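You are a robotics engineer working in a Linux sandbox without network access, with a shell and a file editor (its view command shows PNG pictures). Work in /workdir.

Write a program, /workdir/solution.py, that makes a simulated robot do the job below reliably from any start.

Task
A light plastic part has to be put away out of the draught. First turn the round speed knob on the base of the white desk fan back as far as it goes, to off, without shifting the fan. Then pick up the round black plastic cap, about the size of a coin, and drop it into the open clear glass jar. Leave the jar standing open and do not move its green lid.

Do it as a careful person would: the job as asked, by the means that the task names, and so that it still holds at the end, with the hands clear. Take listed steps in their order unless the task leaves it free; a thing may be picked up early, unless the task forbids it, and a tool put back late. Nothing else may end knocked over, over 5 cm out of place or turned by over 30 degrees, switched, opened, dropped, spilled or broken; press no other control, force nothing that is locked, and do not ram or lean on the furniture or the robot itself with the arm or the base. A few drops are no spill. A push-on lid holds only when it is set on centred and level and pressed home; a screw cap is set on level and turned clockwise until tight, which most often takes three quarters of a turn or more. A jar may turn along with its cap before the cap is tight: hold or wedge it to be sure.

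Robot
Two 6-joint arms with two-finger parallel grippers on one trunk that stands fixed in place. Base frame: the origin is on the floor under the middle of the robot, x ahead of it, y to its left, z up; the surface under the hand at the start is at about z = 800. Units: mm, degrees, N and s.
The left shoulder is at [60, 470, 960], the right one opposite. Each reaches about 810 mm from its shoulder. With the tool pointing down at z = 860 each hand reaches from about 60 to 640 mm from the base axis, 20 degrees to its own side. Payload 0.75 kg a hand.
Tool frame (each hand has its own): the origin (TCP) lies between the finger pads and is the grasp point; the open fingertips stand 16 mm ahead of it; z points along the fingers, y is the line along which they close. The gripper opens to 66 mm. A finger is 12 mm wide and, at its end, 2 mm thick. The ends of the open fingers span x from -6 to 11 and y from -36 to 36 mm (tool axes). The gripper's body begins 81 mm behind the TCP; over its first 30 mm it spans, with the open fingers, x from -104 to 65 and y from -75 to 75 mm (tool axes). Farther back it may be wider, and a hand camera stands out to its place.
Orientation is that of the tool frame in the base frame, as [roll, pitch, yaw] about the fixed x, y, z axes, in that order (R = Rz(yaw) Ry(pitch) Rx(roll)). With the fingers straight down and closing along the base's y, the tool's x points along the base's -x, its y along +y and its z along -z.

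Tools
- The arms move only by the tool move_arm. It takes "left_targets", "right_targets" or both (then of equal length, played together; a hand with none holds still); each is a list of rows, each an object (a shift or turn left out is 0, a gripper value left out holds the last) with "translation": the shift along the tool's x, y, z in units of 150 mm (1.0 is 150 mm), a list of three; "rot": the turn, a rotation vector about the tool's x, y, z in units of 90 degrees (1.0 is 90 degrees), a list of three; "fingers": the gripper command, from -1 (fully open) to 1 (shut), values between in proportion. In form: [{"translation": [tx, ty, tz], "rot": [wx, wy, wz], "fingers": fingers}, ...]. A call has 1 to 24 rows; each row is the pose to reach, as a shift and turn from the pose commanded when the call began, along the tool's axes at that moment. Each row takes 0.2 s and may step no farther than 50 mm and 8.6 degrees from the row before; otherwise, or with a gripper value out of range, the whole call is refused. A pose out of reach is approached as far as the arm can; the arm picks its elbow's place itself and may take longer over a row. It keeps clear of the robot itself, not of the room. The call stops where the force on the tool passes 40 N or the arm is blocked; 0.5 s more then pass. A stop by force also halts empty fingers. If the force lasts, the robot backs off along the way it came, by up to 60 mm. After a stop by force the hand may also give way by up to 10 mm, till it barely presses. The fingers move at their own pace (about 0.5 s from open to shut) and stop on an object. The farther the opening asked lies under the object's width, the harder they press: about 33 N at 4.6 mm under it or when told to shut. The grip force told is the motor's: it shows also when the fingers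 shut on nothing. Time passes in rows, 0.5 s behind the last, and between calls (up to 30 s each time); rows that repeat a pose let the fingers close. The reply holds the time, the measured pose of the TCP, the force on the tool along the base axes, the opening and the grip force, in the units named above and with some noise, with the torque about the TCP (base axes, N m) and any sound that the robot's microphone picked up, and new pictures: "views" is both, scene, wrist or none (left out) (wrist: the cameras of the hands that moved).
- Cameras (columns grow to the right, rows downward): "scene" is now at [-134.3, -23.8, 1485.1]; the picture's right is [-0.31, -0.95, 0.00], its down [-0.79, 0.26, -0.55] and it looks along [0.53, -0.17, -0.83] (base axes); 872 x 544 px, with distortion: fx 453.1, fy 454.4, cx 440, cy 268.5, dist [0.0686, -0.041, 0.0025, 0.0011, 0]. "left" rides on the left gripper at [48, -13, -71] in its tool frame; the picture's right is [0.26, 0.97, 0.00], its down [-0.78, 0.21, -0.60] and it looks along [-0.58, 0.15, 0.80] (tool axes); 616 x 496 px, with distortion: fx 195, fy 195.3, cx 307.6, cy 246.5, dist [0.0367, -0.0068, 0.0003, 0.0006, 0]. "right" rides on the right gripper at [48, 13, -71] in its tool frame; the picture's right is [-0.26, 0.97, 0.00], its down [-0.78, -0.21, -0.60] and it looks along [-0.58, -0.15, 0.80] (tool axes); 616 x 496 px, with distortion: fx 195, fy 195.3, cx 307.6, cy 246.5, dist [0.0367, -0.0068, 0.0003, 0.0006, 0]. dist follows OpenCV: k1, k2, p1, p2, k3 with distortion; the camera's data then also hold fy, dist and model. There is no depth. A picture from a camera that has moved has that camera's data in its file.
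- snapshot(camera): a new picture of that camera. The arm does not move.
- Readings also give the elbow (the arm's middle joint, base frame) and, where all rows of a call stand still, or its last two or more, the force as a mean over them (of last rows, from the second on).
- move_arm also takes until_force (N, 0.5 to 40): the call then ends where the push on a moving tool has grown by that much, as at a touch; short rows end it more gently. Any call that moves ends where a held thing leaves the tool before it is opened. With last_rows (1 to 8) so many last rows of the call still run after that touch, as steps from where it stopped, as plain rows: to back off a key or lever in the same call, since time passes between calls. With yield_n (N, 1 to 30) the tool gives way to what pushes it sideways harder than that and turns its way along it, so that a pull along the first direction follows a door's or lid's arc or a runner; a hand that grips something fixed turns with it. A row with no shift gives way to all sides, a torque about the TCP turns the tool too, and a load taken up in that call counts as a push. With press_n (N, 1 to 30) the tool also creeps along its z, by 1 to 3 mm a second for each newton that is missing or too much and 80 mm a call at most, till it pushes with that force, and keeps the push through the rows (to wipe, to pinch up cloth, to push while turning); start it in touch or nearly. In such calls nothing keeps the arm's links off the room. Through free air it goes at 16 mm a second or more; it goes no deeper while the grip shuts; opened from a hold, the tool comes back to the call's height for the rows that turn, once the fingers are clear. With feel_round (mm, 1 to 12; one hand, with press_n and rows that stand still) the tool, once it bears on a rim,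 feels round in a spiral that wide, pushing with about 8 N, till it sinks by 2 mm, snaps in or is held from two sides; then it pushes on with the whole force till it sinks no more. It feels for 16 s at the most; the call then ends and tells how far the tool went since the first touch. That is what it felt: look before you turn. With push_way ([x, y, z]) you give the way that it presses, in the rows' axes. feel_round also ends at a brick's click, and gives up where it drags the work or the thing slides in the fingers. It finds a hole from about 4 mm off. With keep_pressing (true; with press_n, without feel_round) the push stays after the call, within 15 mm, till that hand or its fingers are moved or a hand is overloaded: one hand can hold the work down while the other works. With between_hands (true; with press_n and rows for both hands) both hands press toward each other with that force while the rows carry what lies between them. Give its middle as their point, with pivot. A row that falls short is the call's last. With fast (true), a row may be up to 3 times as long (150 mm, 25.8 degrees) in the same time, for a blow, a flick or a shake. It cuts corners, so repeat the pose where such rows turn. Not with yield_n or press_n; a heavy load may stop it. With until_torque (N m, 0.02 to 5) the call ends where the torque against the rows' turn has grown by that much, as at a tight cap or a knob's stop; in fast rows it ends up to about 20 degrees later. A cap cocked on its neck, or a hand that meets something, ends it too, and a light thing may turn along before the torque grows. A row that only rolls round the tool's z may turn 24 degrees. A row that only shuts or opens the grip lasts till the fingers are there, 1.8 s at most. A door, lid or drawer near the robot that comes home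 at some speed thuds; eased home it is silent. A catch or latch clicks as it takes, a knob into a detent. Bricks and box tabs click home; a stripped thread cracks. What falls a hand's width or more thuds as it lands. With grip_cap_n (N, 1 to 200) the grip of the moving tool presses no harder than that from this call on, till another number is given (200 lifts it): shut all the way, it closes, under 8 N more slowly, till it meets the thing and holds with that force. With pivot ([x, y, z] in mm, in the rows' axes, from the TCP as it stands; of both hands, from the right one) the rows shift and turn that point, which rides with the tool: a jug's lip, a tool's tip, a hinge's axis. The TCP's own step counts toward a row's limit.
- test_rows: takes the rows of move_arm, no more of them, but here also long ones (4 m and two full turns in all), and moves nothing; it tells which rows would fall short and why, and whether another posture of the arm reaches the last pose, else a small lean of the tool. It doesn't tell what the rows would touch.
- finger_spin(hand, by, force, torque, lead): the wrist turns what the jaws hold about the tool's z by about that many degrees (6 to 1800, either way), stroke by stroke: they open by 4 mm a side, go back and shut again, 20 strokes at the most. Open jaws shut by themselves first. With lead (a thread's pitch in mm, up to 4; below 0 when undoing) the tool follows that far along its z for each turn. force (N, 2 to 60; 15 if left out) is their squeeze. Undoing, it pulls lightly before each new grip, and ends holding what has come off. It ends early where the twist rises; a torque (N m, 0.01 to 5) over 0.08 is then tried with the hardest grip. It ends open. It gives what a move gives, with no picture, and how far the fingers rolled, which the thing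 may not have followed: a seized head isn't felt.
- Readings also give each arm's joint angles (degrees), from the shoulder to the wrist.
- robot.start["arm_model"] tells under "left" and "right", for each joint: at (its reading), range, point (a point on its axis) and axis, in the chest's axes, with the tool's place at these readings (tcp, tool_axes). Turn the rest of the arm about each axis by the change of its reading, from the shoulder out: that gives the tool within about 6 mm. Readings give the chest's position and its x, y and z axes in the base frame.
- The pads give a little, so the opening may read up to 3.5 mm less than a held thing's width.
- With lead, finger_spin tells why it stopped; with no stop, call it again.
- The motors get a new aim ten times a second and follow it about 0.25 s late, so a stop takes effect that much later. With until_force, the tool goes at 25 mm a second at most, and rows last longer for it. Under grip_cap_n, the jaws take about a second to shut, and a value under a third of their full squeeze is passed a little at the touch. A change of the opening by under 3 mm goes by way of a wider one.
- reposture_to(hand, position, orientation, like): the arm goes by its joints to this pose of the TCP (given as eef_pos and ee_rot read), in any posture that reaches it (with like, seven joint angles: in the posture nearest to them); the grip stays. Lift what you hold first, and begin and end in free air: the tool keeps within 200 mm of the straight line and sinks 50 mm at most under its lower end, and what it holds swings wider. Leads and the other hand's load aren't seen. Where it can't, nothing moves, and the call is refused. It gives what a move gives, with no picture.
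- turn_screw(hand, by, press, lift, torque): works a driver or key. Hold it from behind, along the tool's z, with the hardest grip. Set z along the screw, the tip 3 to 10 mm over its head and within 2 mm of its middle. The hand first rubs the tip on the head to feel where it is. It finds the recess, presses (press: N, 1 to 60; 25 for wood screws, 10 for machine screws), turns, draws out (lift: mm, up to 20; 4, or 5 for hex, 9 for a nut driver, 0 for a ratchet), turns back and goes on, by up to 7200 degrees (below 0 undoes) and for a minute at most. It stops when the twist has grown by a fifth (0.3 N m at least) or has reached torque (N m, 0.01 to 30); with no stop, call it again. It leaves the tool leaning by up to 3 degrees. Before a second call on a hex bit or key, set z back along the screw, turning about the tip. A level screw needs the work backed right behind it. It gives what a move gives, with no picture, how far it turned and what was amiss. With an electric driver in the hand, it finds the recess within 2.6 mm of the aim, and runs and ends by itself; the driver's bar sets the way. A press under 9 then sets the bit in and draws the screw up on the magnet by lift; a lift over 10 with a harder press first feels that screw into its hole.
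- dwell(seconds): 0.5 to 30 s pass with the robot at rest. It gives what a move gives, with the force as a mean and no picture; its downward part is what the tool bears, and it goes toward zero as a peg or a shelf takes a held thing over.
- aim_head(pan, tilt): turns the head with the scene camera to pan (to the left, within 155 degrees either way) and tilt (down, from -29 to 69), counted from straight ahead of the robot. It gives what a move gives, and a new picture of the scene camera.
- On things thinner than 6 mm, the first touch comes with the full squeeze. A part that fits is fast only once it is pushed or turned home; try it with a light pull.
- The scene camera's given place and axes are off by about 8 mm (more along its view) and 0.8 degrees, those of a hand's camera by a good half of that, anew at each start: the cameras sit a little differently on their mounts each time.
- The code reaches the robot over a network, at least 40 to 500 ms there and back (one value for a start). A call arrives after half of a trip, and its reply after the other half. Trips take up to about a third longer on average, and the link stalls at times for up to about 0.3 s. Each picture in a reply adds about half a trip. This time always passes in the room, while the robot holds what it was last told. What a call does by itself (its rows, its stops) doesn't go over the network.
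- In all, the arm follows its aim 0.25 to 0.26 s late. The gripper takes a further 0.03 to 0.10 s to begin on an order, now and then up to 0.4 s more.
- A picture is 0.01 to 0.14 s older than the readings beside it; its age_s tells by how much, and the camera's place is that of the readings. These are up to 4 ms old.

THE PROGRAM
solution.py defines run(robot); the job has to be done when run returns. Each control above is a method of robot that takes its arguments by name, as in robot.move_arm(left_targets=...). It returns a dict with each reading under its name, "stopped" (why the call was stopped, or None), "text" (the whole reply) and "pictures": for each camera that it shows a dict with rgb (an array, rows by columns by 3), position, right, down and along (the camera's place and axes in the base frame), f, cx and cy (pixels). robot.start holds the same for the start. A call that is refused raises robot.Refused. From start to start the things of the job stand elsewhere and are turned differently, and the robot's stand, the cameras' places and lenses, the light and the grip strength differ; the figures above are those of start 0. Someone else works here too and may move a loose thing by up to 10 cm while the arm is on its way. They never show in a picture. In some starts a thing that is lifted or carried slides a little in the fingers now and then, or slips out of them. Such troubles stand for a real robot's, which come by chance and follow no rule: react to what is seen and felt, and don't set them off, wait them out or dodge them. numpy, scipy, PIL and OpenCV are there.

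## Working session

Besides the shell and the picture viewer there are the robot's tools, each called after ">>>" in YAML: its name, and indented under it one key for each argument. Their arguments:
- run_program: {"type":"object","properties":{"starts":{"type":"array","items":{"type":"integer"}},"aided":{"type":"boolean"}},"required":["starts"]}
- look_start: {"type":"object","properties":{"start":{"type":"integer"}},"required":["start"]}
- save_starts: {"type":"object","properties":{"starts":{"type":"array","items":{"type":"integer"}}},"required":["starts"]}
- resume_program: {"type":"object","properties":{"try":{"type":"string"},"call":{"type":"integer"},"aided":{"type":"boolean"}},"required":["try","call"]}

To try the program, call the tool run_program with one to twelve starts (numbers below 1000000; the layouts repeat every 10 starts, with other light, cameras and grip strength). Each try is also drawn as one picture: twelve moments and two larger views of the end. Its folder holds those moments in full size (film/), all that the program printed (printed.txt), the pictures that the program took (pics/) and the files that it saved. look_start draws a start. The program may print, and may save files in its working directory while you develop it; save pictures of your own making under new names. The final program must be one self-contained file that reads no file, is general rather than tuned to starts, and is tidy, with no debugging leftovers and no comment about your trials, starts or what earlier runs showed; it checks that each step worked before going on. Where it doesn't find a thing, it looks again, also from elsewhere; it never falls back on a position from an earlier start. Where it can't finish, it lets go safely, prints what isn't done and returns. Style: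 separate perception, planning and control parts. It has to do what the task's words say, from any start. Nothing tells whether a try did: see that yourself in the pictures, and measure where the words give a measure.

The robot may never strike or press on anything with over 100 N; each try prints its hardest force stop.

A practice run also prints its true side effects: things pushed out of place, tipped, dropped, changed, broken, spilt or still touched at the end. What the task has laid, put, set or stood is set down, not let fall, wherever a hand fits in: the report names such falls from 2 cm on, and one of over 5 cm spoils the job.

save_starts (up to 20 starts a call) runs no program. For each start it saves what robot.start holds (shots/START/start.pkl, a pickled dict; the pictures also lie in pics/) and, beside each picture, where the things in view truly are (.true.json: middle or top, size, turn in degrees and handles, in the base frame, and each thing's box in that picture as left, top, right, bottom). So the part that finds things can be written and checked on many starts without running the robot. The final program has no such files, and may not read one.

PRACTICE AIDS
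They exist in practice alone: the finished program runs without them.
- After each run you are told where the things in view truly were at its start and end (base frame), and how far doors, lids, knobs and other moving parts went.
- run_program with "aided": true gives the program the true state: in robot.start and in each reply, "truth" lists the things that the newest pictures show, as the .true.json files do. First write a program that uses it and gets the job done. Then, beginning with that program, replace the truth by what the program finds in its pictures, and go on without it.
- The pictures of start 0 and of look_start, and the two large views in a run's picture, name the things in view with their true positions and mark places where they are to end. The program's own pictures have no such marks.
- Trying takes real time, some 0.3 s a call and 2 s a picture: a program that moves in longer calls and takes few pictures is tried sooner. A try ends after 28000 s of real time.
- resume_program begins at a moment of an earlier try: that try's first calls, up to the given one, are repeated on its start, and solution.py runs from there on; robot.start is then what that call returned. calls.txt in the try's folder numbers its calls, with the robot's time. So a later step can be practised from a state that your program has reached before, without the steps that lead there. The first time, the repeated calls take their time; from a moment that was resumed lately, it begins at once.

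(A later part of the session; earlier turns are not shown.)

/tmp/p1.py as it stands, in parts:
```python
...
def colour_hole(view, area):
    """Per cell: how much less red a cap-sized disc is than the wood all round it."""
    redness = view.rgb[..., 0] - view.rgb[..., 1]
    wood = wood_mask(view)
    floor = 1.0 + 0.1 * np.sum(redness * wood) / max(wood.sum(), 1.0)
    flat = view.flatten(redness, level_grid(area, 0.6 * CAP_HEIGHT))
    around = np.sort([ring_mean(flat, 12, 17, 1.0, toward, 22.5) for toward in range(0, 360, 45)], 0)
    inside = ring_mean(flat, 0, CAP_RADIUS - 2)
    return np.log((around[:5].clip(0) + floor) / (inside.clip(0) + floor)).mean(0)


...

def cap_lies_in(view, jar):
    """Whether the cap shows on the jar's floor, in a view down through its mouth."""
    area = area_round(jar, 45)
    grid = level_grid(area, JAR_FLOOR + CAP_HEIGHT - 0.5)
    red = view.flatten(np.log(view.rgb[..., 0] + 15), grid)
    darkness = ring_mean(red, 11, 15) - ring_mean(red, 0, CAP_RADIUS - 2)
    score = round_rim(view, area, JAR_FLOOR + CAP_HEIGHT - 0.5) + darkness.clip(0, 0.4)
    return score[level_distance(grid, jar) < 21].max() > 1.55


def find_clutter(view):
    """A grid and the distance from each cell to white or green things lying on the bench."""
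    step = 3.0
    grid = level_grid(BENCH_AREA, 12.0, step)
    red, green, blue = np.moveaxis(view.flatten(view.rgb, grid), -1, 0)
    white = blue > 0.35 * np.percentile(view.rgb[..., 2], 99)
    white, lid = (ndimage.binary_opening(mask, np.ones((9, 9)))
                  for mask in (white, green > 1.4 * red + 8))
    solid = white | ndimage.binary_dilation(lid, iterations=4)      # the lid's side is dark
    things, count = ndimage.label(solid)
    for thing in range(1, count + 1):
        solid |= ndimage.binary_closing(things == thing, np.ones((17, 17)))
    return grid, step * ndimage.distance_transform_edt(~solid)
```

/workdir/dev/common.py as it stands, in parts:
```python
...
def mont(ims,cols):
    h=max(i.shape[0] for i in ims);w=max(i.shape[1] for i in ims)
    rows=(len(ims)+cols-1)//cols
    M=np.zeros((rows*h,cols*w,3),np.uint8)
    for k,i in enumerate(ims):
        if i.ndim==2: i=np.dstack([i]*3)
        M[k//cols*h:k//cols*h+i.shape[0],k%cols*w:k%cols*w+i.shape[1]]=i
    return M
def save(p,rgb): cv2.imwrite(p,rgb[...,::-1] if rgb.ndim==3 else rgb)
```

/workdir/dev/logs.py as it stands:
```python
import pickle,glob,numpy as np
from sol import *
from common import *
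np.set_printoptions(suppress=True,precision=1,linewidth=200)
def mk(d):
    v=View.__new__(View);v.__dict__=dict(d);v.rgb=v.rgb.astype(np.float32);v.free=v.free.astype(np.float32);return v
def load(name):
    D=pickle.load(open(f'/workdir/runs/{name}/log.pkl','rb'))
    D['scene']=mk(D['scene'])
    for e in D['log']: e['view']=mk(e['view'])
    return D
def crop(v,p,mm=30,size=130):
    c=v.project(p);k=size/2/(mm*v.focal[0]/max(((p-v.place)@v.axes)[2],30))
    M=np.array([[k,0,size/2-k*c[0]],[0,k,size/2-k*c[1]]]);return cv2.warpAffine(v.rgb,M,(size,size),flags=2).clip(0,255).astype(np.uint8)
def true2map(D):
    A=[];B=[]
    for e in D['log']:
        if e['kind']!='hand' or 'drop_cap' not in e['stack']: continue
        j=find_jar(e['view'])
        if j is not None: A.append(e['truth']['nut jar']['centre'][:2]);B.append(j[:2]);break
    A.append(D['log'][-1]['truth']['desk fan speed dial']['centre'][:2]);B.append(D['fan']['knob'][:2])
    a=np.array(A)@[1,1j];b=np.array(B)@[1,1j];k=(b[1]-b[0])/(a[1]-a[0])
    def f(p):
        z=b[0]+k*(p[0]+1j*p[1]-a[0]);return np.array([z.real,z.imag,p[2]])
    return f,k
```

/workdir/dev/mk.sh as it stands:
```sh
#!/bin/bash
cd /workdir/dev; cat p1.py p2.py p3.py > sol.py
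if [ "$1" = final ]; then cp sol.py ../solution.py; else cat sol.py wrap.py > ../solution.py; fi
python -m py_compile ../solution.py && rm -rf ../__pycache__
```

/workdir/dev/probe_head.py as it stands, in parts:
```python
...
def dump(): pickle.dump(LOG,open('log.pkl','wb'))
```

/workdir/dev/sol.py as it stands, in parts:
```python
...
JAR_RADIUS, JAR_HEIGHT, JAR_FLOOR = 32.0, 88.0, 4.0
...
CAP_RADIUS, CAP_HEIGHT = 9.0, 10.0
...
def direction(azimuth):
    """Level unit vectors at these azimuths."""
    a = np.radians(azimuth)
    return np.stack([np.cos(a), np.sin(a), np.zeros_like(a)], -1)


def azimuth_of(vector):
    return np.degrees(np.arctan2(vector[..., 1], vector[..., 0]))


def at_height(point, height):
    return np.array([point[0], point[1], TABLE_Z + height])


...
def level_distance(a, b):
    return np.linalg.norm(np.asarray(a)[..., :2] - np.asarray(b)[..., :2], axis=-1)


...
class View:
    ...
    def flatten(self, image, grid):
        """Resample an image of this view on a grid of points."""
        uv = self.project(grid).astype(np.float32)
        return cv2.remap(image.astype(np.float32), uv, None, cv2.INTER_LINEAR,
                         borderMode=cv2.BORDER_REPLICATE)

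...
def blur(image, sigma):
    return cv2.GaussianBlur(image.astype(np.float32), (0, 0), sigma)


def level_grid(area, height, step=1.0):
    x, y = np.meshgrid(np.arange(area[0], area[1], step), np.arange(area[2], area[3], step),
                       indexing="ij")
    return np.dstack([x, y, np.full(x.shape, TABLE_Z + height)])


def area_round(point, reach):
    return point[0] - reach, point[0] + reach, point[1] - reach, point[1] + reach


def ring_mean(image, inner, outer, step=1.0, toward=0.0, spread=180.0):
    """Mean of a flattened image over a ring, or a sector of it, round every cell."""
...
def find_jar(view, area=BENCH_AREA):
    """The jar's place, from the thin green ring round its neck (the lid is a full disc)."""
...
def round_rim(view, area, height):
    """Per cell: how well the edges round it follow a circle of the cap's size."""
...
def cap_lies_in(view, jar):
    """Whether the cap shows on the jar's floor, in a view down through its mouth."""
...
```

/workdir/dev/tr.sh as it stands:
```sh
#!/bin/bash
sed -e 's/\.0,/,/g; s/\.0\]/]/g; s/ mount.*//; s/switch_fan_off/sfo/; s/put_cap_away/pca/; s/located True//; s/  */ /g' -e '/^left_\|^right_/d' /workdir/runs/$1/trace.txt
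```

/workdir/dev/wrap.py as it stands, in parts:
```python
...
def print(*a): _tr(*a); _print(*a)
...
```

```bash
cd /workdir/dev; for r in 008_start1 009_start23 012_start31 012_start33 013_start31 013_start33 013_start39 013_start45; do echo == $r; ./tr.sh $r | grep 'stroke' | sed 's/ cap .*//; s/attempt>//' | cut -c1-200; done
```

```text
== 008_start1
28 t=67.7 stroke>set_fingers 1 [481, -199.7, 855.9] w 31.0 F [-13.6, -16.3, -0.9] | knob [480, -210, 847] 80.2
29 t=70.5 stroke>swing>move>lead>follow 9 [477, -202.1, 856.5] w 31.0 F [16, 18.9, -2.5] click | knob [480, -210, 847] 49.4
30 t=72.0 stroke>set_fingers 1 [476.1, -201.6, 856.4] w 50.2 F [13.4, 16.9, -6] | knob [480, -210, 847] 49.3
36 t=85.9 stroke>set_fingers 1 [480.8, -200.5, 854.8] w 30.7 F [18.4, 23.8, 4.9] | knob [480, -210, 847] 49.8
37 t=88.7 stroke>swing>move>lead>follow 9 [477.7, -202.5, 855.3] w 30.7 F [13.9, 16.4, -6.6] | knob [480, -210, 847] 18.8
38 t=90.5 stroke>set_fingers 1 [477.1, -201.6, 855.5] w 49.8 F [7.5, 9.1, -6.3] | knob [480, -210, 847] 18.7
44 t=104.1 stroke>set_fingers 1 [480.7, -199.2, 855.2] w 31.4 F [0.5, 2.1, 3.4] | knob [480, -210, 847] 19.1
45 t=106.7 stroke>swing>move>lead>follow 8 [477.4, -202.2, 855.8] w 30.7 F [14.9, 17.1, -0.2] click | knob [480, -210, 847] -0.0
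46 t=108.1 stroke>set_fingers 1 [476.9, -201.1, 855.5] w 49.8 F [13.5, 17.7, -7.7] | knob [480, -210, 847] -0.0
52 t=121.5 stroke>set_fingers 1 [481, -199.2, 855.6] w 31.0 F [-14.1, -15.2, 1.9] | knob [480, -210, 847] 0.4
53 t=123.7 stroke>swing>move>lead>follow 3 [479.5, -199.8, 855.5] w 31.0 F [18.6, 24.2, 0.4] | knob [480, -210, 847] -0.0
54 t=125.1 stroke>set_fingers 1 [480.4, -199.5, 855] w 50.2 F [19.6, 24.6, -5.4] | knob [480, -210, 847] -0.0
== 009_start23
28 t=63.9 stroke>set_fingers 1 [479.1, -208.4, 848.9] w 30.8 F [-7.8, -5.3, 1.5] | knob [480, -210, 847] 80.5
29 t=66.5 stroke>swing>move>lead>follow 9 [475.6, -211.7, 847.5] w 30.8 F [13.9, 12.4, -1.8] click | knob [480, -210, 847] 50.5
30 t=67.6 stroke>set_fingers 1 [473.8, -206.2, 849.2] w 49.8 F [6.7, 9.2, -5.9] | knob [480, -210, 847] 50.3
44 t=89.0 stroke>set_fingers 1 [479.2, -206.1, 847.4] w 31.1 F [-10.2, -9.5, 4.3] | knob [480, -210, 847] 53.0
45 t=91.6 stroke>swing>move>lead>follow 9 [474.4, -210.4, 846] w 31.1 F [15, 14.3, -9.2] | knob [480, -210, 847] 21.5
46 t=92.7 stroke>set_fingers 1 [474.6, -205.5, 850.1] w 50.1 F [14.5, 16.7, -6.3] | knob [480, -210, 847] 21.3
63 t=116.9 stroke>set_fingers 1 [479.2, -204.8, 854.9] w 30.5 F [23.9, 26.5, 0.1] | knob [480, -210, 847] 22.0
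64 t=119.3 stroke>swing>move>lead>follow 8 [472.3, -207, 853.5] w 30.2 F [7, 13.6, 0.1] click | knob [480, -210, 847] -0.0
65 t=120.5 stroke>set_fingers 1 [475.3, -204.8, 853] w 50.1 F [11.7, 15.9, -4] | knob [480, -210, 847] -0.0
75 t=137.4 stroke>set_fingers 1 [479.2, -205.3, 850.9] w 30.8 F [-15.1, -14, 2.4] | knob [480, -210, 847] 0.3
76 t=138.8 stroke>swing>move>lead>follow 3 [476.6, -204.3, 850.5] w 30.8 F [16.5, 20.9, -0.4] | knob [480, -210, 847] -0.0
77 t=139.9 stroke>set_fingers 1 [478, -203.9, 850.3] w 49.8 F [16.1, 18.9, -5.3] | knob [480, -210, 847] -0.0
== 012_start31
25 t=64.3 stroke>set_fingers 1 [480.9, -199.9, 857] w 30.7 F [18.3, 22.9, -0.2] | knob [480, -210, 847] 81.7
26 t=66.8 stroke>swing>move>lead>follow 9 [477.3, -201.9, 857.4] w 30.7 F [14.6, 17.1, 0.1] click | knob [480, -210, 847] 50.9
27 t=67.9 stroke>set_fingers 1 [477.2, -201.7, 857.4] w 49.8 F [14.3, 18.2, -6.8] | knob [480, -210, 847] 50.6
33 t=80.5 stroke>set_fingers 1 [480.5, -199.3, 856.8] w 30.4 F [8.2, 10.7, 2.8] | knob [480, -210, 847] 51.3
34 t=83.0 stroke>swing>move>lead>follow 9 [476.9, -201.5, 857.3] w 30.4 F [12.9, 16.2, -4.7] | knob [480, -210, 847] 20.7
35 t=84.1 stroke>set_fingers 1 [476.4, -201.2, 855.8] w 50.5 F [13.7, 17.6, -5.3] | knob [480, -210, 847] 20.6
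42 t=97.4 stroke>set_fingers 1 [480.4, -198.6, 859.9] w 30.4 F [18.8, 21.6, -0.2] | knob [480, -210, 847] 23.5
43 t=99.9 stroke>swing>move>lead>follow 8 [476.1, -200.2, 859.6] w 30.4 F [10.7, 17.4, -0.1] click | knob [480, -210, 847] -0.0
44 t=101.0 stroke>set_fingers 1 [476.8, -199.6, 859.7] w 50.2 F [12.3, 16, -4.4] | knob [480, -210, 847] -0.0
50 t=113.4 stroke>set_fingers 1 [480.8, -199.5, 857] w 30.7 F [-1.2, 0.7, 2.7] | knob [480, -210, 847] 0.1
51 t=114.8 stroke>swing>move>lead>follow 3 [479.3, -199, 857.1] w 30.7 F [18.8, 22.2, -0.8] | knob [480, -210, 847] -0.0
52 t=115.8 stroke>set_fingers 1 [479.7, -198.8, 857.3] w 49.5 F [4, 5.9, -4.6] | knob [480, -210, 847] -0.0
== 012_start33
42 t=99.2 stroke>set_fingers 1 [478.9, -203.6, 860.4] w 31.0 F [-3.4, -4.4, 0.6] | knob [480, -210, 847] 80.2
43 t=101.9 stroke>swing>move>lead>follow 9 [472.1, -207.1, 858.5] w 30.4 F [8.7, 11.9, 0.1] click | knob [480, -210, 847] 54.4
44 t=103.1 stroke>set_fingers 1 [473.7, -203.7, 858.1] w 50.4 F [10.6, 12.2, -4.3] | knob [480, -210, 847] 60.6
53 t=123.2 stroke>set_fingers 1 [478.9, -201.9, 854] w 31.0 F [16.1, 17.1, 4] | knob [480, -210, 847] 59.7
54 t=125.8 stroke>swing>move>lead>follow 9 [471.8, -206.8, 852.2] w 31.2 F [7.8, 13.8, 1] | knob [480, -210, 847] 27.6
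55 t=127.1 stroke>set_fingers 1 [474.2, -202.7, 854] w 50.2 F [14.4, 17.8, -6.6] | knob [480, -210, 847] 27.4
64 t=147.0 stroke>set_fingers 1 [478.3, -200.5, 856.3] w 29.9 F [-22.8, -25.6, 2.3] | knob [480, -210, 847] 27.6
65 t=149.7 stroke>swing>move>lead>follow 9 [470.2, -204.6, 855] w 29.9 F [6, 14.2, -0.1] click | knob [480, -210, 847] -0.0
66 t=151.0 stroke>set_fingers 1 [472.4, -203.4, 855.6] w 49.9 F [4, 5.8, -6.3] | knob [480, -210, 847] 0.0
75 t=170.4 stroke>set_fingers 1 [477.9, -201.7, 856.1] w 30.1 F [-6.6, -10.2, 2.6] | knob [479, -210, 847] 2.0
76 t=172.1 stroke>swing>move>lead>follow 4 [474.8, -201.5, 855.4] w 29.9 F [16.5, 19.9, 0.3] | knob [479, -210, 847] -0.0
77 t=173.3 stroke>set_fingers 1 [475.6, -201.1, 855] w 49.9 F [12.3, 13.5, -5.7] | knob [479, -210, 847] -0.0
== 013_start31
23 t=58.8 stroke>set_fingers 2 [480.8, -197.1, 858.4] w 30.7 3.9 F [-9.6, -8, 1.6] | knob [480, -210, 847] 86.9
24 t=61.3 stroke>swing>move>lead>follow 9 [475.5, -199.5, 858.4] w 30.7 5.0 F [11.1, 17.4, -4.1] click | knob [480, -210, 847] 55.6
25 t=62.5 stroke>set_fingers 2 [475.3, -199.5, 858.4] w 49.8 0.0 F [-0.7, -1.8, -1.5] | knob [480, -210, 847] 60.6
31 t=74.2 stroke>set_fingers 2 [481, -198, 859.8] w 31.4 6.0 F [-1.7, -0.7, 0.4] | knob [480, -210, 847] 61.4
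32 t=76.6 stroke>swing>move>lead>follow 9 [476.2, -199.9, 858.8] w 31.4 5.9 F [11.4, 16.4, 0.2] | knob [480, -210, 847] 28.7
33 t=77.9 stroke>set_fingers 2 [476.2, -199.8, 858.9] w 50.2 0.0 F [-3.6, -4.5, -1.4] | knob [480, -210, 847] 28.7
40 t=91.3 stroke>set_fingers 2 [480.9, -199, 856.8] w 30.4 9.3 F [-12.7, -12.4, 0.2] | knob [480, -210, 847] 31.0
41 t=93.8 stroke>swing>move>lead>follow 9 [477, -201.3, 857.6] w 30.4 9.6 F [14.7, 17.2, -5.1] click | knob [480, -210, 847] -0.0
42 t=95.0 stroke>set_fingers 2 [476.9, -201.2, 857.6] w 50.5 0.1 F [-0.3, -1, -1.6] | knob [480, -210, 847] 0.0
53 t=113.8 stroke>set_fingers 2 [481, -200.3, 858.6] w 30.4 6.5 F [0.8, -1.7, 0.6] | knob [480, -210, 847] 0.5
54 t=115.0 stroke>swing>move>lead>follow 3 [479.7, -199.1, 858.8] w 30.4 5.9 F [19.7, 23.1, 0.1] | knob [480, -210, 847] -0.0
55 t=116.3 stroke>set_fingers 2 [479.7, -199.1, 859] w 50.2 0.0 F [-7.5, -8.5, -1.6] | knob [480, -210, 847] -0.0
== 013_start33
37 t=87.5 stroke>set_fingers 2 [478.6, -202.6, 858.3] w 30.6 6.4 F [10.1, 12.6, 0] | knob [480, -210, 847] 84.7
38 t=90.2 stroke>swing>move>lead>follow 9 [472.4, -207.1, 856.8] w 30.4 6.0 F [7.5, 13.7, -1.7] click | knob [480, -210, 847] 54.2
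39 t=91.6 stroke>set_fingers 2 [472.9, -206.4, 856.5] w 50.4 0.0 F [1.8, 3.9, 0.1] | knob [480, -210, 847] 60.6
53 t=116.5 stroke>set_fingers 2 [478.4, -201.8, 856.7] w 31.2 5.5 F [-8.2, -10.9, -1] | knob [480, -210, 847] 59.9
54 t=119.1 stroke>swing>move>lead>follow 9 [472.7, -207.1, 855.5] w 31.2 5.0 F [7.3, 11.9, -2.6] | knob [480, -210, 847] 26.6
55 t=120.6 stroke>set_fingers 2 [473.2, -206.9, 856] w 49.9 0.0 F [-1.7, -2, -0.6] | knob [480, -210, 847] 24.9
66 t=142.1 stroke>set_fingers 2 [478.7, -201.8, 857.4] w 29.7 6.2 F [0.9, 1.3, 1.6] | knob [480, -210, 847] 25.3
67 t=144.8 stroke>swing>move>lead>follow 9 [470.6, -204, 854.3] w 29.7 6.1 F [8.1, 14, 0.1] | knob [480, -210, 847] 2.7
68 t=146.2 stroke>set_fingers 2 [471.2, -203.7, 854.4] w 49.7 0.1 F [1.1, 1.6, -1.5] click | knob [480, -210, 847] -0.0
85 t=176.7 stroke>set_fingers 2 [478.3, -200.7, 858] w 29.7 7.0 F [-3.9, -5.4, -0.4] | knob [480, -210, 847] 1.5
86 t=178.4 stroke>swing>move>lead>follow 4 [474.3, -199, 856.7] w 29.0 4.3 F [17.3, 23.7, 0.9] | knob [480, -210, 847] 1.6
87 t=179.8 stroke>set_fingers 2 [474, -198.7, 856.2] w 50.2 0.0 F [13.5, 13.8, -1.6] | knob [480, -210, 847] 0.2
== 013_start39
27 t=60.9 stroke>set_fingers 2 [476.3, -257.3, 847.7] w 31.3 6.7 F [12.9, 11.9, -0.4] | knob [480, -260, 847] 80.0
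28 t=63.3 stroke>swing>move>lead>follow 9 [470.8, -260.7, 846.4] w 31.1 5.5 F [12.8, 11.3, -1.4] click | knob [480, -260, 847] 54.1
29 t=64.5 stroke>set_fingers 2 [470.3, -259.3, 846.2] w 50.0 0.0 F [-2.9, -3.3, -2.8] | knob [480, -260, 847] 60.6
47 t=89.7 stroke>set_fingers 2 [475.9, -255.7, 848.5] w 30.5 6.2 F [-16, -16, 0.1] | knob [480, -260, 847] 60.5
48 t=92.1 stroke>swing>move>lead>follow 9 [470.3, -260.6, 847.3] w 30.8 5.9 F [12.7, 11.9, -2.1] | knob [480, -260, 847] 29.2
49 t=93.2 stroke>set_fingers 2 [469.8, -259.3, 846.9] w 49.7 0.1 F [0.2, 0.2, -2.3] | knob [480, -260, 847] 29.1
59 t=110.8 stroke>set_fingers 2 [476.3, -255.8, 849.3] w 30.5 8.6 F [-15.9, -15, -0.1] | knob [480, -260, 847] 29.4
60 t=113.2 stroke>swing>move>lead>follow 9 [470.5, -260, 848.2] w 30.5 9.1 F [9.5, 10.1, -0.9] click | knob [480, -260, 847] -0.0
61 t=114.4 stroke>set_fingers 2 [470.1, -258.9, 848.1] w 49.7 0.1 F [6.7, 6.7, -1.8] | knob [480, -260, 847] -0.0
71 t=130.3 stroke>set_fingers 2 [476.2, -255.5, 850.7] w 30.5 6.5 F [-16.6, -15.9, 0.1] | knob [480, -260, 847] 0.1
72 t=131.7 stroke>swing>move>lead>follow 4 [473.1, -254.5, 849.1] w 30.5 5.7 F [16.6, 16.6, -0.2] | knob [480, -260, 847] -0.0
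73 t=132.8 stroke>set_fingers 2 [472.6, -254.3, 848.8] w 50.5 0.0 F [7.4, 8.1, -2.2] | knob [480, -260, 847] -0.0
== 013_start45
32 t=59.5 stroke>set_fingers 2 [531.7, -298.9, 851.5] w 31.5 7.0 F [19.5, 14.5, 0.8] | knob [530, -310, 847] 83.1
33 t=62.0 stroke>swing>move>lead>follow 9 [524.8, -297.5, 851.6] w 31.5 7.0 F [13.3, 13, -6.7] click | knob [530, -310, 847] 51.9
34 t=63.2 stroke>set_fingers 2 [524.4, -297.3, 850.7] w 49.8 0.1 F [2.6, 2.1, -2.5] | knob [530, -310, 847] 60.6
46 t=82.1 stroke>set_fingers 2 [531.7, -296.5, 856.1] w 30.0 4.1 F [-10.6, -7.4, 0.4] | knob [530, -310, 847] 61.5
47 t=84.6 stroke>swing>move>lead>follow 9 [524.3, -296.4, 855.7] w 30.4 5.0 F [8.4, 11, -0.2] | knob [530, -310, 847] 26.2
48 t=85.8 stroke>set_fingers 2 [524.8, -295.9, 855.6] w 50.2 0.1 F [-9.7, -8.6, -1.1] | knob [530, -310, 847] 26.0
58 t=103.6 stroke>set_fingers 2 [531.5, -297.9, 855.9] w 30.4 13.1 F [-10, -7.7, -0.5] | knob [530, -310, 847] 26.0
59 t=106.0 stroke>swing>move>lead>follow 9 [524.8, -297.8, 855.9] w 30.4 6.1 F [12.7, 12.3, 0.8] click | knob [530, -310, 847] -0.0
60 t=107.3 stroke>set_fingers 2 [524.9, -297.6, 855.6] w 50.5 0.0 F [4.9, 3.1, -2.1] | knob [530, -310, 847] -0.0
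87 t=143.5 stroke>set_fingers 2 [531.3, -296.9, 854.6] w 30.8 5.0 F [-11.6, -9.1, -0.5] | knob [530, -310, 847] 1.0
88 t=144.8 stroke>swing>move>lead>follow 3 [528.3, -294.9, 854.3] w 30.8 4.8 F [17.5, 15.7, 0.2] | knob [530, -310, 847] -0.0
89 t=146.0 stroke>set_fingers 2 [527.7, -294.8, 854.4] w 49.8 0.1 F [-9, -7.2, -0.1] | knob [530, -310, 847] -0.0
```

```bash
cd /workdir/dev; ./tr.sh 013_start39 | grep -v '^ *\(jar\|path\|lead\)\|look_from_head' | sed 's/| knob \[[^]]*\] [^ ]* /| /; s/attempt>//' | cut -c1-220 | awk '/knob is at its stop/{f=1} f' | sed -n 1,90p
```

```text
The knob is at its stop, 0 mm from where it was first seen.
 cap [ 322.3 -115.3] 1.12 0.97
79 t=151.3 search>travel>move>lead>follow 24 [399.5, -158.8, 955.3] w 50.5 0.0 F [19.7, 17.5, 3.9] | cap [321, -117, 805] 0 jar [370, -11, 844]
80 t=155.2 search>travel>move>lead>follow 17 [285.1, -157.6, 963.6] w 50.5 0.0 F [8.9, 13.2, 2.4] | cap [321, -117, 805] 0 jar [370, -11, 844]
81 t=156.0 search>look>look>picture 1 [284.4, -157.8, 963.2] w 50.5 0.0 F [3, 8, 0] | cap [321, -117, 805] 0 jar [370, -11, 844]
 look 34 pose [ 291.3 -151.4 948.2 31.6 -23.8] offset [4.3 4.4 0.9] twist [-2.1 -3.4 5.4]
 cap [ 322.3 -116.3] 1.43 2.01
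83 t=161.5 pick>set_fingers 2 [284.6, -158.3, 963.4] w 46.2 0.0 F [7.2, 10.4, 3.8] | cap [321, -117, 805] 0 jar [370, -11, 844]
84 t=163.1 pick>travel>move>lead>follow 5 [319.4, -122.1, 932.1] w 44.6 0.0 F [-11.1, -14, -3.7] | cap [321, -117, 805] 0 jar [370, -11, 844]
85 t=163.8 pick>confirm_cap>look>look>picture 1 [319.5, -121.9, 932.2] w 44.6 0.1 F [6.7, 6.3, 0.2] | cap [321, -117, 805] 0 jar [370, -11, 844]
 look 36 pose [ 320.6 -121.4 913.7 30.7 0.4] offset [ 4.7 1.2 -2.7] twist [-1.6 -2.8 5.1]
 cap [ 323.3 -116.3] 1.42 1.68
87 t=168.2 pick>settle>move>lead>follow 5 [323.2, -115.7, 878.7] w 44.6 0.1 F [3.5, 3.4, 6.3] | cap [321, -117, 805] 0 jar [370, -11, 844]
88 t=168.9 pick>confirm_cap>look>look>picture 1 [322.7, -115.6, 878.1] w 44.6 0.0 F [3.6, 4.8, -1.5] | cap [321, -117, 805] 0 jar [370, -11, 844]
 look 38 pose [ 323.2 -115.4 859.4 31.4 -0.1] offset [ 3.9 1. -2.8] twist [-1.4 -2.7 5.6]
 cap [ 323.3 -116.3] 1.52 1.95
90 t=172.7 pick>settle>move>lead>follow 4 [323.1, -116.7, 835.9] w 44.6 0.0 F [2, 2.5, 5.4] | cap [314, -44, 805] 0 jar [370, -11, 844]
91 t=173.4 pick>confirm_cap>look>look>picture 1 [322.9, -117.1, 834.8] w 44.6 0.1 F [9.4, 11.1, -0.1] | cap [313, -40, 805] 0 jar [370, -11, 844]
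 look 40 pose [ 323. -116.8 816.6 31.5 0.1] offset [ 3.5 1.2 -2.3] twist [-1.1 -2.4 6. ]
 cap
93 t=176.6 pick>settle>move>lead>follow 2 [323.9, -116.7, 820.8] w 44.6 0.1 F [2.9, 1.5, 6] | cap [313, -40, 805] 0 jar [370, -11, 844]
94 t=177.4 pick>confirm_cap>look>look>picture 1 [323.9, -116.8, 820.5] w 44.6 0.1 F [0.4, 1.8, -1.6] | cap [313, -40, 805] 0 jar [370, -11, 844]
 look 42 pose [ 324.1 -116.4 801.5 31. 0.1] offset [ 3.6 1.3 -3.1] twist [-1.2 -2.5 5.9]
 cap
96 t=183.1 pick>set_fingers 2 [324.4, -117.4, 821.2] w 0.0 0.0 F [1.6, 2, -0.4] | cap [313, -40, 805] 0 jar [370, -11, 844]
97 t=184.1 pick>set_fingers 2 [324.4, -117.4, 821.2] w 0.0 0.0 F [5.2, 7.1, -0.5] | cap [313, -40, 805] 0 jar [370, -11, 844]
Trying again, because the fingers did not shut on the cap.
98 t=185.4 search>travel>move>lead>follow 3 [312.8, -128.2, 879.7] w 0.0 0.0 F [10.5, 14, -1.5] | cap [313, -40, 805] 0 jar [370, -11, 844]
99 t=186.2 search>travel>look>look>picture 1 [313, -128.8, 879.4] w 0.0 0.2 F [4.2, 6.2, -0.4] | cap [313, -40, 805] 0 jar [370, -11, 844]
 look 44 pose [ 315.1 -126.2 861.6 30.7 -7.6] offset [ 3.6 2.6 -1.6] twist [-1.6 -2.8 5.8]
101 t=190.2 search>travel>move>lead>follow 5 [290, -152.8, 968.6] w 0.0 0.1 F [10, 11.8, -0.8] | cap [313, -40, 805] 0 jar [370, -11, 844]
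102 t=190.9 search>look>look>picture 1 [289.7, -153.2, 968.9] w 0.0 0.0 F [5.4, 8, 2.1] | cap [313, -40, 805] 0 jar [370, -11, 844]
 look 46 pose [ 296.3 -147.6 953.3 29.4 -20.6] offset [4.9 3.9 0.6] twist [-2.1 -3.3 5.3]
 cap [313.6 -40. ] 1.26 2.26
103 t=194.8 pick>set_fingers 2 [289.4, -153.6, 968.9] w 44.6 0.0 F [4.2, 5.4, -1.9] | cap [313, -40, 805] 0 jar [370, -11, 844]
104 t=196.6 pick>travel>move>lead>follow 6 [305.6, -48.6, 933.5] w 44.6 0.0 F [-8, -17.1, -3.6] | cap [313, -40, 805] 0 jar [370, -11, 844]
105 t=197.4 pick>confirm_cap>look>look>picture 1 [305.7, -48, 933] w 44.6 0.1 F [2.3, 4.2, -0.1] | cap [313, -40, 805] 0 jar [370, -11, 844]
 look 47 pose [309.5 -42.1 916.1 29.1 -15. ] offset [ 3.6 4.8 -0.6] twist [-1.8 -3.2 5.2]
 cap [314.6 -39. ] 1.33 1.80
106 t=201.2 pick>settle>move>lead>follow 6 [312.5, -42.7, 873.9] w 44.6 0.0 F [1.4, 4.6, 7.5] | cap [313, -40, 805] 0 jar [370, -11, 844]
107 t=202.0 pick>confirm_cap>look>look>picture 1 [312.5, -42.9, 873.6] w 44.6 0.0 F [4.3, 7, 1.2] | cap [313, -40, 805] 0 jar [370, -11, 844]
 look 48 pose [315.4 -37. 856.3 29.7 -14.9] offset [ 2.6 4.9 -1. ] twist [-1.7 -3. 5.6]
 cap [314.6 -39. ] 1.39 1.95
108 t=205.1 pick>settle>move>lead>follow 4 [315.7, -44.2, 833] w 44.6 0.1 F [1.3, 4.4, 5.9] | cap [313, -40, 805] 0 jar [370, -11, 844]
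109 t=205.9 pick>confirm_cap>look>look>picture 1 [315.1, -45.4, 832.7] w 44.6 0.2 F [-1.8, -1.6, -0.2] | cap [313, -40, 805] 0 jar [370, -11, 844]
 look 49 pose [316.9 -39.3 814.8 29.6 -14.4] offset [ 1.5 5.2 -1.6] twist [-1.7 -2.7 5.9]
 cap [313.6 -39. ] 1.28 2.09
111 t=209.5 pick>settle>move>lead>follow 2 [315, -44.7, 818.6] w 44.0 0.1 F [3.9, 5.1, 12.9] | cap [313, -40, 805] 0 jar [370, -11, 844]
112 t=210.3 pick>confirm_cap>look>look>picture 1 [315, -44.9, 818.8] w 44.3 0.1 F [-2.4, -5.3, 1] | cap [313, -40, 805] 0 jar [370, -11, 844]
 look 51 pose [316.7 -38.7 800.9 29.6 -14.4] offset [ 1.2 5.2 -1.6] twist [-2. -2.1 5.9]
 cap [312.6 -39. ] 0.98 2.26
114 t=215.7 pick>set_fingers 2 [315.8, -45.5, 818.8] w 16.7 7.0 F [-0.2, -2.9, 0.7] | cap [314, -42, 805] 0 jar [370, -11, 844]
115 t=216.7 pick>set_fingers 2 [315.9, -44.7, 818.7] w 16.5 18.3 F [5.9, 10.9, -0.1] | cap [315, -42, 805] 0 jar [370, -11, 844]
116 t=219.3 pick>settle>move>lead>follow 10 [311.5, -48.4, 929.4] w 16.5 18.4 F [-0.1, -2.1, -10.4] | cap [312, -46, 916] 1 jar [370, -11, 844]
117 t=224.2 drop>travel>move>lead>follow 5 [369.3, -18, 943.3] w 16.2 17.9 F [-14.9, -20.3, -5.4] | cap [369, -17, 929] 6 jar [370, -11, 844]
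118 t=225.0 drop>look>look>picture 1 [369.9, -17.7, 943.7] w 16.2 18.0 F [1.9, 1.6, -0.4] | cap [370, -16, 929] 6 jar [370, -11, 844]
 look 53 pose [372.1 -12.4 925.7 32.1 -10.8] offset [ 2.9 4.9 -1.8] twist [-1.9 -3.2 4.5]
119 t=227.7 drop>settle>move>lead>follow 2 [371.5, -12.8, 923.2] w 16.2 17.8 F [2.7, 5.5, 6.5] | cap [371, -11, 909] 6 jar [370, -11, 844]
120 t=228.5 drop>look>look>picture 1 [371.2, -13.9, 920.9] w 16.2 17.9 F [4.9, 8.2, 0.5] | cap [371, -12, 906] 6 jar [370, -11, 844]
 look 54 pose [373.2 -8.3 902.6 33.6 -9.8] offset [ 3. 5.1 -2.1] twist [-2. -3.2 4.6]
121 t=231.0 drop>settle>move>lead>follow 2 [371.5, -13, 907.9] w 16.2 17.3 F [4.7, 4.8, 6.7] | cap [371, -12, 894] 6 jar [370, -11, 844]
122 t=231.8 drop>look>look>picture 1 [371.4, -13, 907.6] w 16.2 17.6 F [7.6, 13, 3.1] | cap [370, -12, 893] 6 jar [370, -11, 844]
 look 55 pose [372.8 -8. 889.2 33.3 -10.3] offset [ 2.4 4.5 -2.2] twist [-1.8 -3.4 4.7]
123 t=234.3 drop>set_fingers 2 [371.1, -13.2, 907.2] w 27.0 0.1 F [1.4, 2.8, -0.4] | cap [353, -7, 810] 2 jar [370, -11, 844]
124 t=235.4 drop>move>lead>follow 3 [369.1, -15, 930.1] w 27.0 0.1 F [-1.6, -2.9, -9.9] | cap [353, -7, 809] 0 jar [370, -11, 844]
125 t=243.3 in_jar>travel>move>lead>follow 22 [377.2, -62.4, 932.4] w 27.0 0.1 F [17.6, 22.1, 2.6] | cap [353, -7, 809] 0 jar [370, -11, 844]
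126 t=244.5 in_jar>set_fingers 2 [377.2, -62.8, 931.5] w 44.0 0.0 F [7, 7.1, 0.8] | cap [353, -7, 809] 0 jar [370, -11, 844]
127 t=245.2 in_jar>look>look>picture 1 [377.1, -62.9, 931.5] w 44.0 0.0 F [3.5, 4.1, -0.7] | cap [353, -7, 809] 0 jar [370, -11, 844]
 look 56 pose [378.8 -57.4 912.9 -64.1 -0.6] offset [ 3.8 2.2 -2.8] twist [-2.4 -3.4 4.6]
The cap lies in the jar.
128 t=248.3 withdraw>travel>move>lead>follow 5 [352.5, -36.5, 1019.6] w 44.0 0.0 F [-17.5, -25, -10.9] | cap [353, -7, 809] 0 jar [370, -11, 844]
world (Fan(knob=array([ 483.5, -259.1, 848. ]), heading=92.75805992285616), array([370.5, -8.6, 873.5]))
```

```bash
cd /workdir/dev; cat common.py; cat > t30.py <<'E'
from logs import *
import os
ims=[];S=[]
for r in sorted(os.listdir('/workdir/runs')):
    if r<'006' or not os.path.exists(f'/workdir/runs/{r}/log.pkl'): continue
    try: D=load(r)
    except Exception as ex: print(r,ex); continue
    for e in D['log']:
        if e['kind']=='hand' and any('in_jar' in s for s in e['stack']) and 'travel' not in e['stack']:
            v=e['view']; j=find_jar(v)
            if j is None: print(r,'nojar'); continue
            t=e['truth']; c=t['hinge cap']; 
            inside=level_distance(c['centre'],t['nut jar']['centre'])<30
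            S.append(dict(run=r,call=e['call'],view=v.__dict__|{'rgb':v.rgb.astype(np.uint8),'free':v.free.astype(np.uint8)},jar=j,inside=inside,cap=c,tjar=t['nut jar']['centre']))
            print(r,e['call'],inside,c['centre'],c.get('tilt'),cap_lies_in(v,j))
pickle.dump(S,open('injar.pkl','wb'))
E
python t30.py
```

```text
import json,glob,pickle,numpy as np,cv2
def truth(s):
    seen={}
    for c in ['scene','left','right']:
        j=json.load(open(f'/workdir/shots/{s}/pics/000_{c}.true.json'))
        for t in j['things']:
            n=t['name']
            if n=='lid' and t['size'][0]!=54: n='lid2'
            seen[n]=t
    return seen
def start(s): return pickle.load(open(f'/workdir/shots/{s}/start.pkl','rb'))
def mont(ims,cols):
    h=max(i.shape[0] for i in ims);w=max(i.shape[1] for i in ims)
    rows=(len(ims)+cols-1)//cols
    M=np.zeros((rows*h,cols*w,3),np.uint8)
    for k,i in enumerate(ims):
        if i.ndim==2: i=np.dstack([i]*3)
        M[k//cols*h:k//cols*h+i.shape[0],k%cols*w:k%cols*w+i.shape[1]]=i
    return M
def save(p,rgb): cv2.imwrite(p,rgb[...,::-1] if rgb.ndim==3 else rgb)
006_start1 153 True [329.0, 27.0, 908.0] 1 False
006_start2 151 True [347.0, -49.0, 809.0] 0 True
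006_start3 92 True [311.0, -28.0, 809.0] 180 True
006_start4 158 True [386.0, -43.0, 809.0] 0 True
006_start5 160 True [406.0, -183.0, 809.0] 180 True
006_start6 111 True [332.0, -41.0, 813.0] 90 True
006_start7 151 True [395.0, 79.0, 809.0] 0 True
006_start8 101 True [392.0, -89.0, 809.0] 0 True
006_start9 129 True [369.0, -11.0, 809.0] 0 True
008_start1 111 True [416.0, 77.0, 809.0] 180 True
008_start7 119 True [391.0, 83.0, 809.0] 0 True
009_start20 118 True [285.0, -20.0, 812.0] 90 True
009_start22 95 True [347.0, -53.0, 809.0] 0 True
009_start23 111 True [295.0, -44.0, 809.0] 0 True
009_start24 102 True [390.0, -40.0, 809.0] 0 True
009_start25 115 True [432.0, -110.0, 809.0] 0 True
009_start26 118 True [298.0, -40.0, 811.0] 130 True
009_start28 101 True [390.0, -92.0, 809.0] 0 True
011_start30 178 True [297.0, -9.0, 813.0] 90 True
011_start38 166 True [353.0, -180.0, 809.0] 180 True
012_start31 184 False [660.0, -153.0, 809.0] 90 False
012_start31 213 False [660.0, -153.0, 809.0] 90 False
012_start31 258 False [660.0, -153.0, 809.0] 90 False
012_start31 280 False [660.0, -153.0, 809.0] 90 False
012_start31 323 False [660.0, -153.0, 809.0] 90 False
012_start32 172 False [387.0, -251.0, 809.0] 90 False
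012_start32 267 False [387.0, -251.0, 809.0] 90 False
012_start33 265 False [443.0, 106.0, 805.0] 0 False
012_start34 122 False [148.0, -125.0, 51.0] 180 False
012_start34 125 False [148.0, -125.0, 51.0] 180 False
012_start34 147 False [148.0, -125.0, 51.0] 180 False
012_start34 169 False [148.0, -125.0, 51.0] 180 False
012_start34 190 False [148.0, -125.0, 51.0] 180 False
012_start34 212 False [148.0, -125.0, 51.0] 180 False
012_start34 233 False [148.0, -125.0, 51.0] 180 False
012_start34 255 False [148.0, -125.0, 51.0] 180 False
012_start34 276 False [148.0, -125.0, 51.0] 180 False
012_start34 297 False [148.0, -125.0, 51.0] 180 False
012_start34 318 False [148.0, -125.0, 51.0] 180 False
012_start34 340 False [148.0, -125.0, 51.0] 180 False
012_start36 175 True [330.0, -38.0, 811.0] 130 True
012_start39 177 True [380.0, -25.0, 809.0] 0 True
013_start31 102 True [368.0, 7.0, 809.0] 180 True
013_start33 127 True [301.0, -43.0, 809.0] 0 True
013_start39 127 True [353.0, -7.0, 809.0] 0 True
013_start41 133 True [421.0, 68.0, 813.0] 90 False
013_start41 136 True [421.0, 68.0, 813.0] 90 False
013_start41 160 True [421.0, 68.0, 813.0] 90 False
013_start41 185 True [421.0, 68.0, 813.0] 90 False
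013_start41 212 True [421.0, 68.0, 813.0] 90 False
013_start41 239 True [421.0, 68.0, 813.0] 90 False
013_start45 126 True [435.0, -112.0, 809.0] 0 True
```

```bash
cd /workdir/dev; cat > t31.py <<'E'
from logs import *
S=pickle.load(open('injar.pkl','rb'))
ims=[]
def sc(view,jar):
    area = area_round(jar, 45)
    grid = level_grid(area, JAR_FLOOR + CAP_HEIGHT - 0.5)
    red = view.flatten(np.log(view.rgb[..., 0] + 15), grid)
    darkness = ring_mean(red, 11, 15) - ring_mean(red, 0, CAP_RADIUS - 2)
    score = round_rim(view, area, JAR_FLOOR + CAP_HEIGHT - 0.5) + darkness.clip(0, 0.4)
    return score[level_distance(grid, jar) < 21].max()
seen={}
for s in S[1:]:
    seen[s['run']]=seen.get(s['run'],0)+1
    if seen[s['run']]>2: continue
    v=mk(s['view'])
    im=crop(v,at_height(s['jar'],9),45,170)
    im=np.clip(im*(150/np.percentile(im,90)),0,255).astype(np.uint8)
    cv2.putText(im,f"{s['run'][1:3]}/{s['run'][9:]} {int(s['inside'])} {sc(v,s['jar']):.2f}",(2,12),0,0.45,(255,255,0),1)
    ims.append(im)
save('/tmp/a.png',mont(ims,7))
E
python t31.py
```

```text
(no output)
```

View /tmp/a.png

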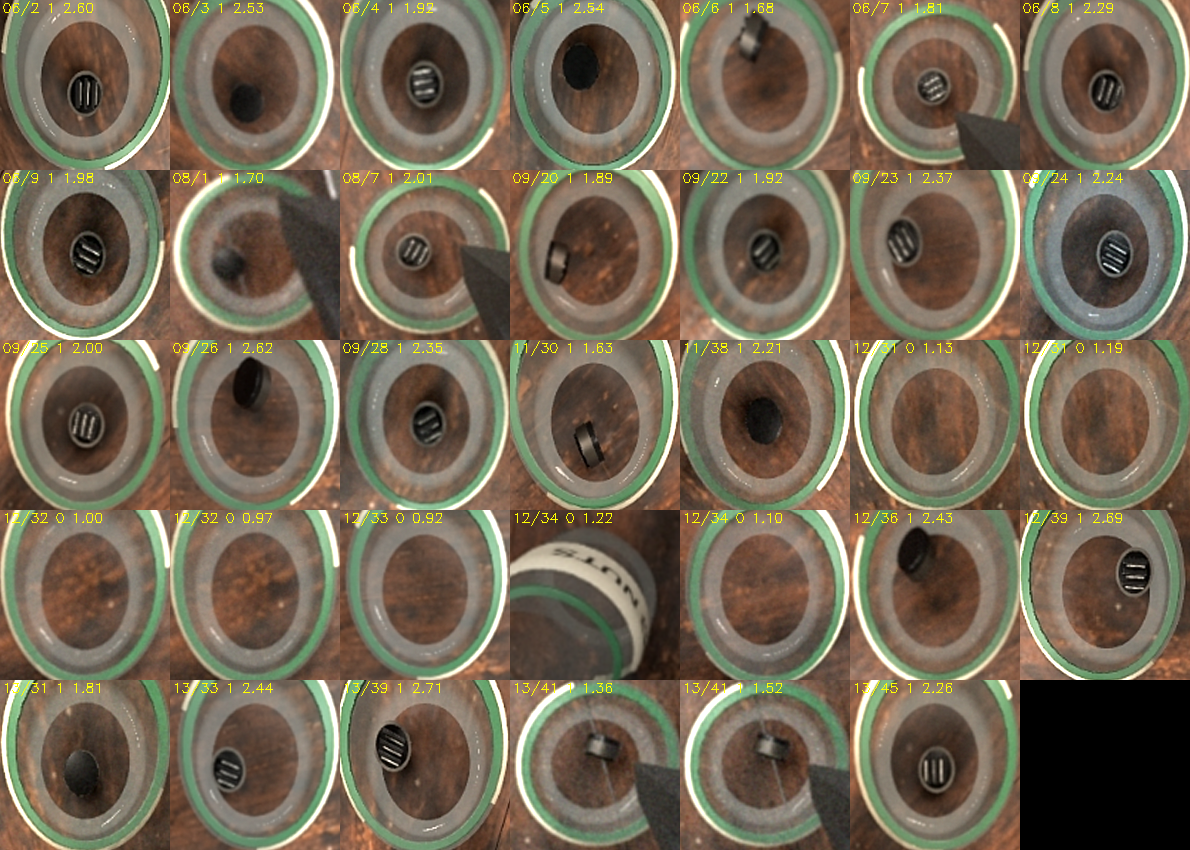

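```bash
cd /workdir/dev; cat > t32.py <<'E'
from logs import *
S=pickle.load(open('injar.pkl','rb'))
def feats(view,jar):
    area = area_round(jar, 45); h=JAR_FLOOR + CAP_HEIGHT - 0.5
    grid = level_grid(area, h)
    near=(level_distance(grid, jar) < 21)
    red = view.flatten(np.log(view.rgb[..., 0] + 15), grid)
    darkness = ring_mean(red, 11, 15) - ring_mean(red, 0, CAP_RADIUS - 2)
    rr=round_rim(view, area, h)
    score = rr + darkness.clip(0, 0.4)
    free=cv2.erode(view.flatten(view.free,grid),np.ones((5,5)))
    out=[score[near].max()]
    a=direction(azimuth_of(grid-jar)+90)
    for ch in (view.rgb.mean(-1),view.rgb[...,2]):
        tone=blur(view.flatten(np.log(blur(ch,0.6)+15),grid),0.5)
        gx,gy=np.gradient(tone)
        t=np.abs(gx*a[...,0]+gy*a[...,1])*free*(level_distance(grid,jar)<29)
        e=ring_mean(t,0,11)
        e2=np.sqrt(ring_mean(t*t,0,11).clip(0))
        out+= [100*e[near].max(),100*e2[near].max()]
    out.append((score+15*e2)[near].max())
    return out
for s in S[1:]:
    v=mk(s['view'])
    print(s['run'],int(s['inside']),s['cap'].get('tilt'),' '.join(f'{x:.2f}' for x in feats(v,s['jar'])))
E
python t32.py
```

```text
006_start2 1 0 2.60 11.18 15.11 11.36 15.40 4.90
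006_start3 1 180 2.53 5.20 6.62 4.13 5.20 3.30
006_start4 1 0 1.92 6.16 9.24 6.16 9.31 3.31
006_start5 1 180 2.54 6.03 9.14 4.71 7.19 3.58
006_start6 1 90 1.68 7.85 10.49 7.96 10.76 3.29
006_start7 1 0 1.81 4.77 6.50 5.13 6.92 2.81
006_start8 1 0 2.29 8.90 12.49 9.25 12.84 4.21
006_start9 1 0 1.98 10.17 14.95 10.28 15.20 4.26
008_start1 1 180 1.70 5.58 6.65 5.46 6.49 2.65
008_start7 1 0 2.01 7.32 9.70 8.09 10.48 3.57
009_start20 1 90 1.89 8.39 10.98 8.35 11.23 3.57
009_start22 1 0 1.92 6.54 8.90 6.81 8.92 3.22
009_start23 1 0 2.37 10.44 13.35 11.10 13.84 4.44
009_start24 1 0 2.24 9.53 12.36 9.54 12.32 4.09
009_start25 1 0 2.00 5.95 9.49 6.29 9.98 3.49
009_start26 1 130 2.62 9.90 13.17 9.59 13.22 4.57
009_start28 1 0 2.35 7.51 10.74 7.39 10.74 3.93
011_start30 1 90 1.63 9.76 13.34 9.54 12.91 3.35
011_start38 1 180 2.21 4.04 4.88 3.99 4.86 2.92
012_start31 0 90 1.13 2.33 3.23 2.38 3.16 1.41
012_start31 0 90 1.19 2.27 3.10 2.36 3.10 1.48
012_start31 0 90 1.10 2.25 2.98 2.26 2.87 1.41
012_start31 0 90 1.14 2.24 3.01 2.19 2.88 1.43
012_start31 0 90 1.12 2.29 3.10 2.21 2.93 1.41
012_start32 0 90 1.00 4.13 5.46 3.12 4.17 1.59
012_start32 0 90 0.97 4.09 5.43 3.11 4.18 1.54
012_start33 0 0 0.92 2.05 2.55 1.60 2.01 1.14
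012_start34 0 180 1.22 5.92 8.63 6.06 8.87 2.30
012_start34 0 180 1.10 2.40 3.11 2.02 2.53 1.41
012_start34 0 180 1.14 2.52 3.19 2.21 2.73 1.47
012_start34 0 180 1.19 2.37 2.80 2.03 2.49 1.55
012_start34 0 180 1.10 2.34 3.02 1.99 2.50 1.41
012_start34 0 180 1.15 2.40 2.94 2.09 2.63 1.50
012_start34 0 180 1.06 2.46 3.16 2.01 2.58 1.36
012_start34 0 180 1.16 2.40 2.84 2.00 2.44 1.51
012_start34 0 180 1.07 2.45 3.07 2.01 2.49 1.40
012_start34 0 180 1.12 2.47 2.89 2.08 2.51 1.46
012_start34 0 180 1.09 2.44 3.09 2.14 2.68 1.41
012_start34 0 180 1.19 2.39 2.92 2.17 2.66 1.57
012_start36 1 130 2.43 7.45 11.33 7.27 11.17 4.10
012_start39 1 0 2.69 14.58 19.04 15.08 19.31 5.58
013_start31 1 180 1.81 4.77 5.74 4.83 5.85 2.67
013_start33 1 0 2.44 11.23 14.75 11.67 14.89 4.66
013_start39 1 0 2.71 14.74 18.36 15.03 18.72 5.49
013_start41 1 90 1.36 7.10 9.45 7.81 10.24 2.60
013_start41 1 90 1.52 6.70 8.76 7.15 9.31 2.63
013_start41 1 90 1.45 6.22 8.38 6.90 9.08 2.51
013_start41 1 90 1.18 7.15 9.54 7.79 10.32 2.60
013_start41 1 90 1.33 6.52 8.77 6.96 9.33 2.43
013_start41 1 90 1.07 6.91 9.48 7.43 10.19 2.50
013_start45 1 0 2.26 6.93 10.70 7.21 11.08 3.92
```

```bash
cd /workdir/dev; python - <<'E'
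import re
s=open('p1.py').read()
a=s.index('def cap_lies_in'); b=s.index('def find_clutter')
s=s[:a]+'''def cap_lies_in(view, jar):
    """Whether the cap shows on the jar's floor, in a view down through its mouth: as a dark
    disc, or, when it is on its side, by edges that run across the jar's own circles."""
    area, height = area_round(jar, 45), JAR_FLOOR + CAP_HEIGHT - 0.5
    grid = level_grid(area, height)
    away, around = level_distance(grid, jar), direction(azimuth_of(grid - jar) + 90)
    red, _, blue = np.moveaxis(view.flatten(np.log(blur(view.rgb, 0.6) + 15), grid), -1, 0)
    darkness = ring_mean(red, 11, 15) - ring_mean(red, 0, CAP_RADIUS - 2)
    across = np.sum(np.dstack(np.gradient(blur(blue, 0.5))) * around[..., :2], -1)
    across *= (away < 29) * cv2.erode(view.flatten(view.free, grid), np.ones((5, 5)))
    edges = np.sqrt(ring_mean(across ** 2, 0, CAP_RADIUS + 2).clip(0))
    score = round_rim(view, area, height) + darkness.clip(0, 0.4) + 15 * edges
    return score[away < 21].max() > 2.05


'''+s[b:]
s=s.replace('''    around = np.sort([ring_mean(flat, 12, 17, 1.0, toward, 22.5) for toward in range(0, 360, 45)], 0)
    inside = ring_mean(flat, 0, CAP_RADIUS - 2)
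    return np.log((around[:5].clip(0) + floor) / (inside.clip(0) + floor)).mean(0)''','''    around = [ring_mean(flat, 12, 17, 1.0, toward, 22.5) for toward in range(0, 360, 45)]
    inside = ring_mean(flat, 0, CAP_RADIUS - 2)
    return np.log((np.sort(around, 0)[:5].clip(0) + floor) / (inside.clip(0) + floor)).mean(0)''')
open('p1.py','w').write(s)
E
./mk.sh; cat > t33.py <<'E'
from logs import *
import inspect,sol
src=inspect.getsource(sol.cap_lies_in).replace('.max() > 2.05','.max()')
exec(src)
S=pickle.load(open('injar.pkl','rb'))
P=[];N=[]
for s in S[1:]:
    (P if s['inside'] else N).append(round(float(cap_lies_in(mk(s['view']),s['jar'])),2))
print(sorted(P));print(sorted(N))
E
python t33.py
```

```text
[2.42, 2.51, 2.51, 2.6, 2.6, 2.63, 2.65, 2.67, 2.79, 2.92, 3.22, 3.28, 3.3, 3.31, 3.33, 3.47, 3.54, 3.56, 3.58, 3.89, 3.93, 4.03, 4.1, 4.21, 4.22, 4.43, 4.57, 4.66, 4.9, 5.49, 5.58]
[1.14, 1.36, 1.4, 1.4, 1.4, 1.4, 1.41, 1.41, 1.41, 1.43, 1.46, 1.46, 1.48, 1.5, 1.5, 1.54, 1.55, 1.57, 1.59, 2.29]
```

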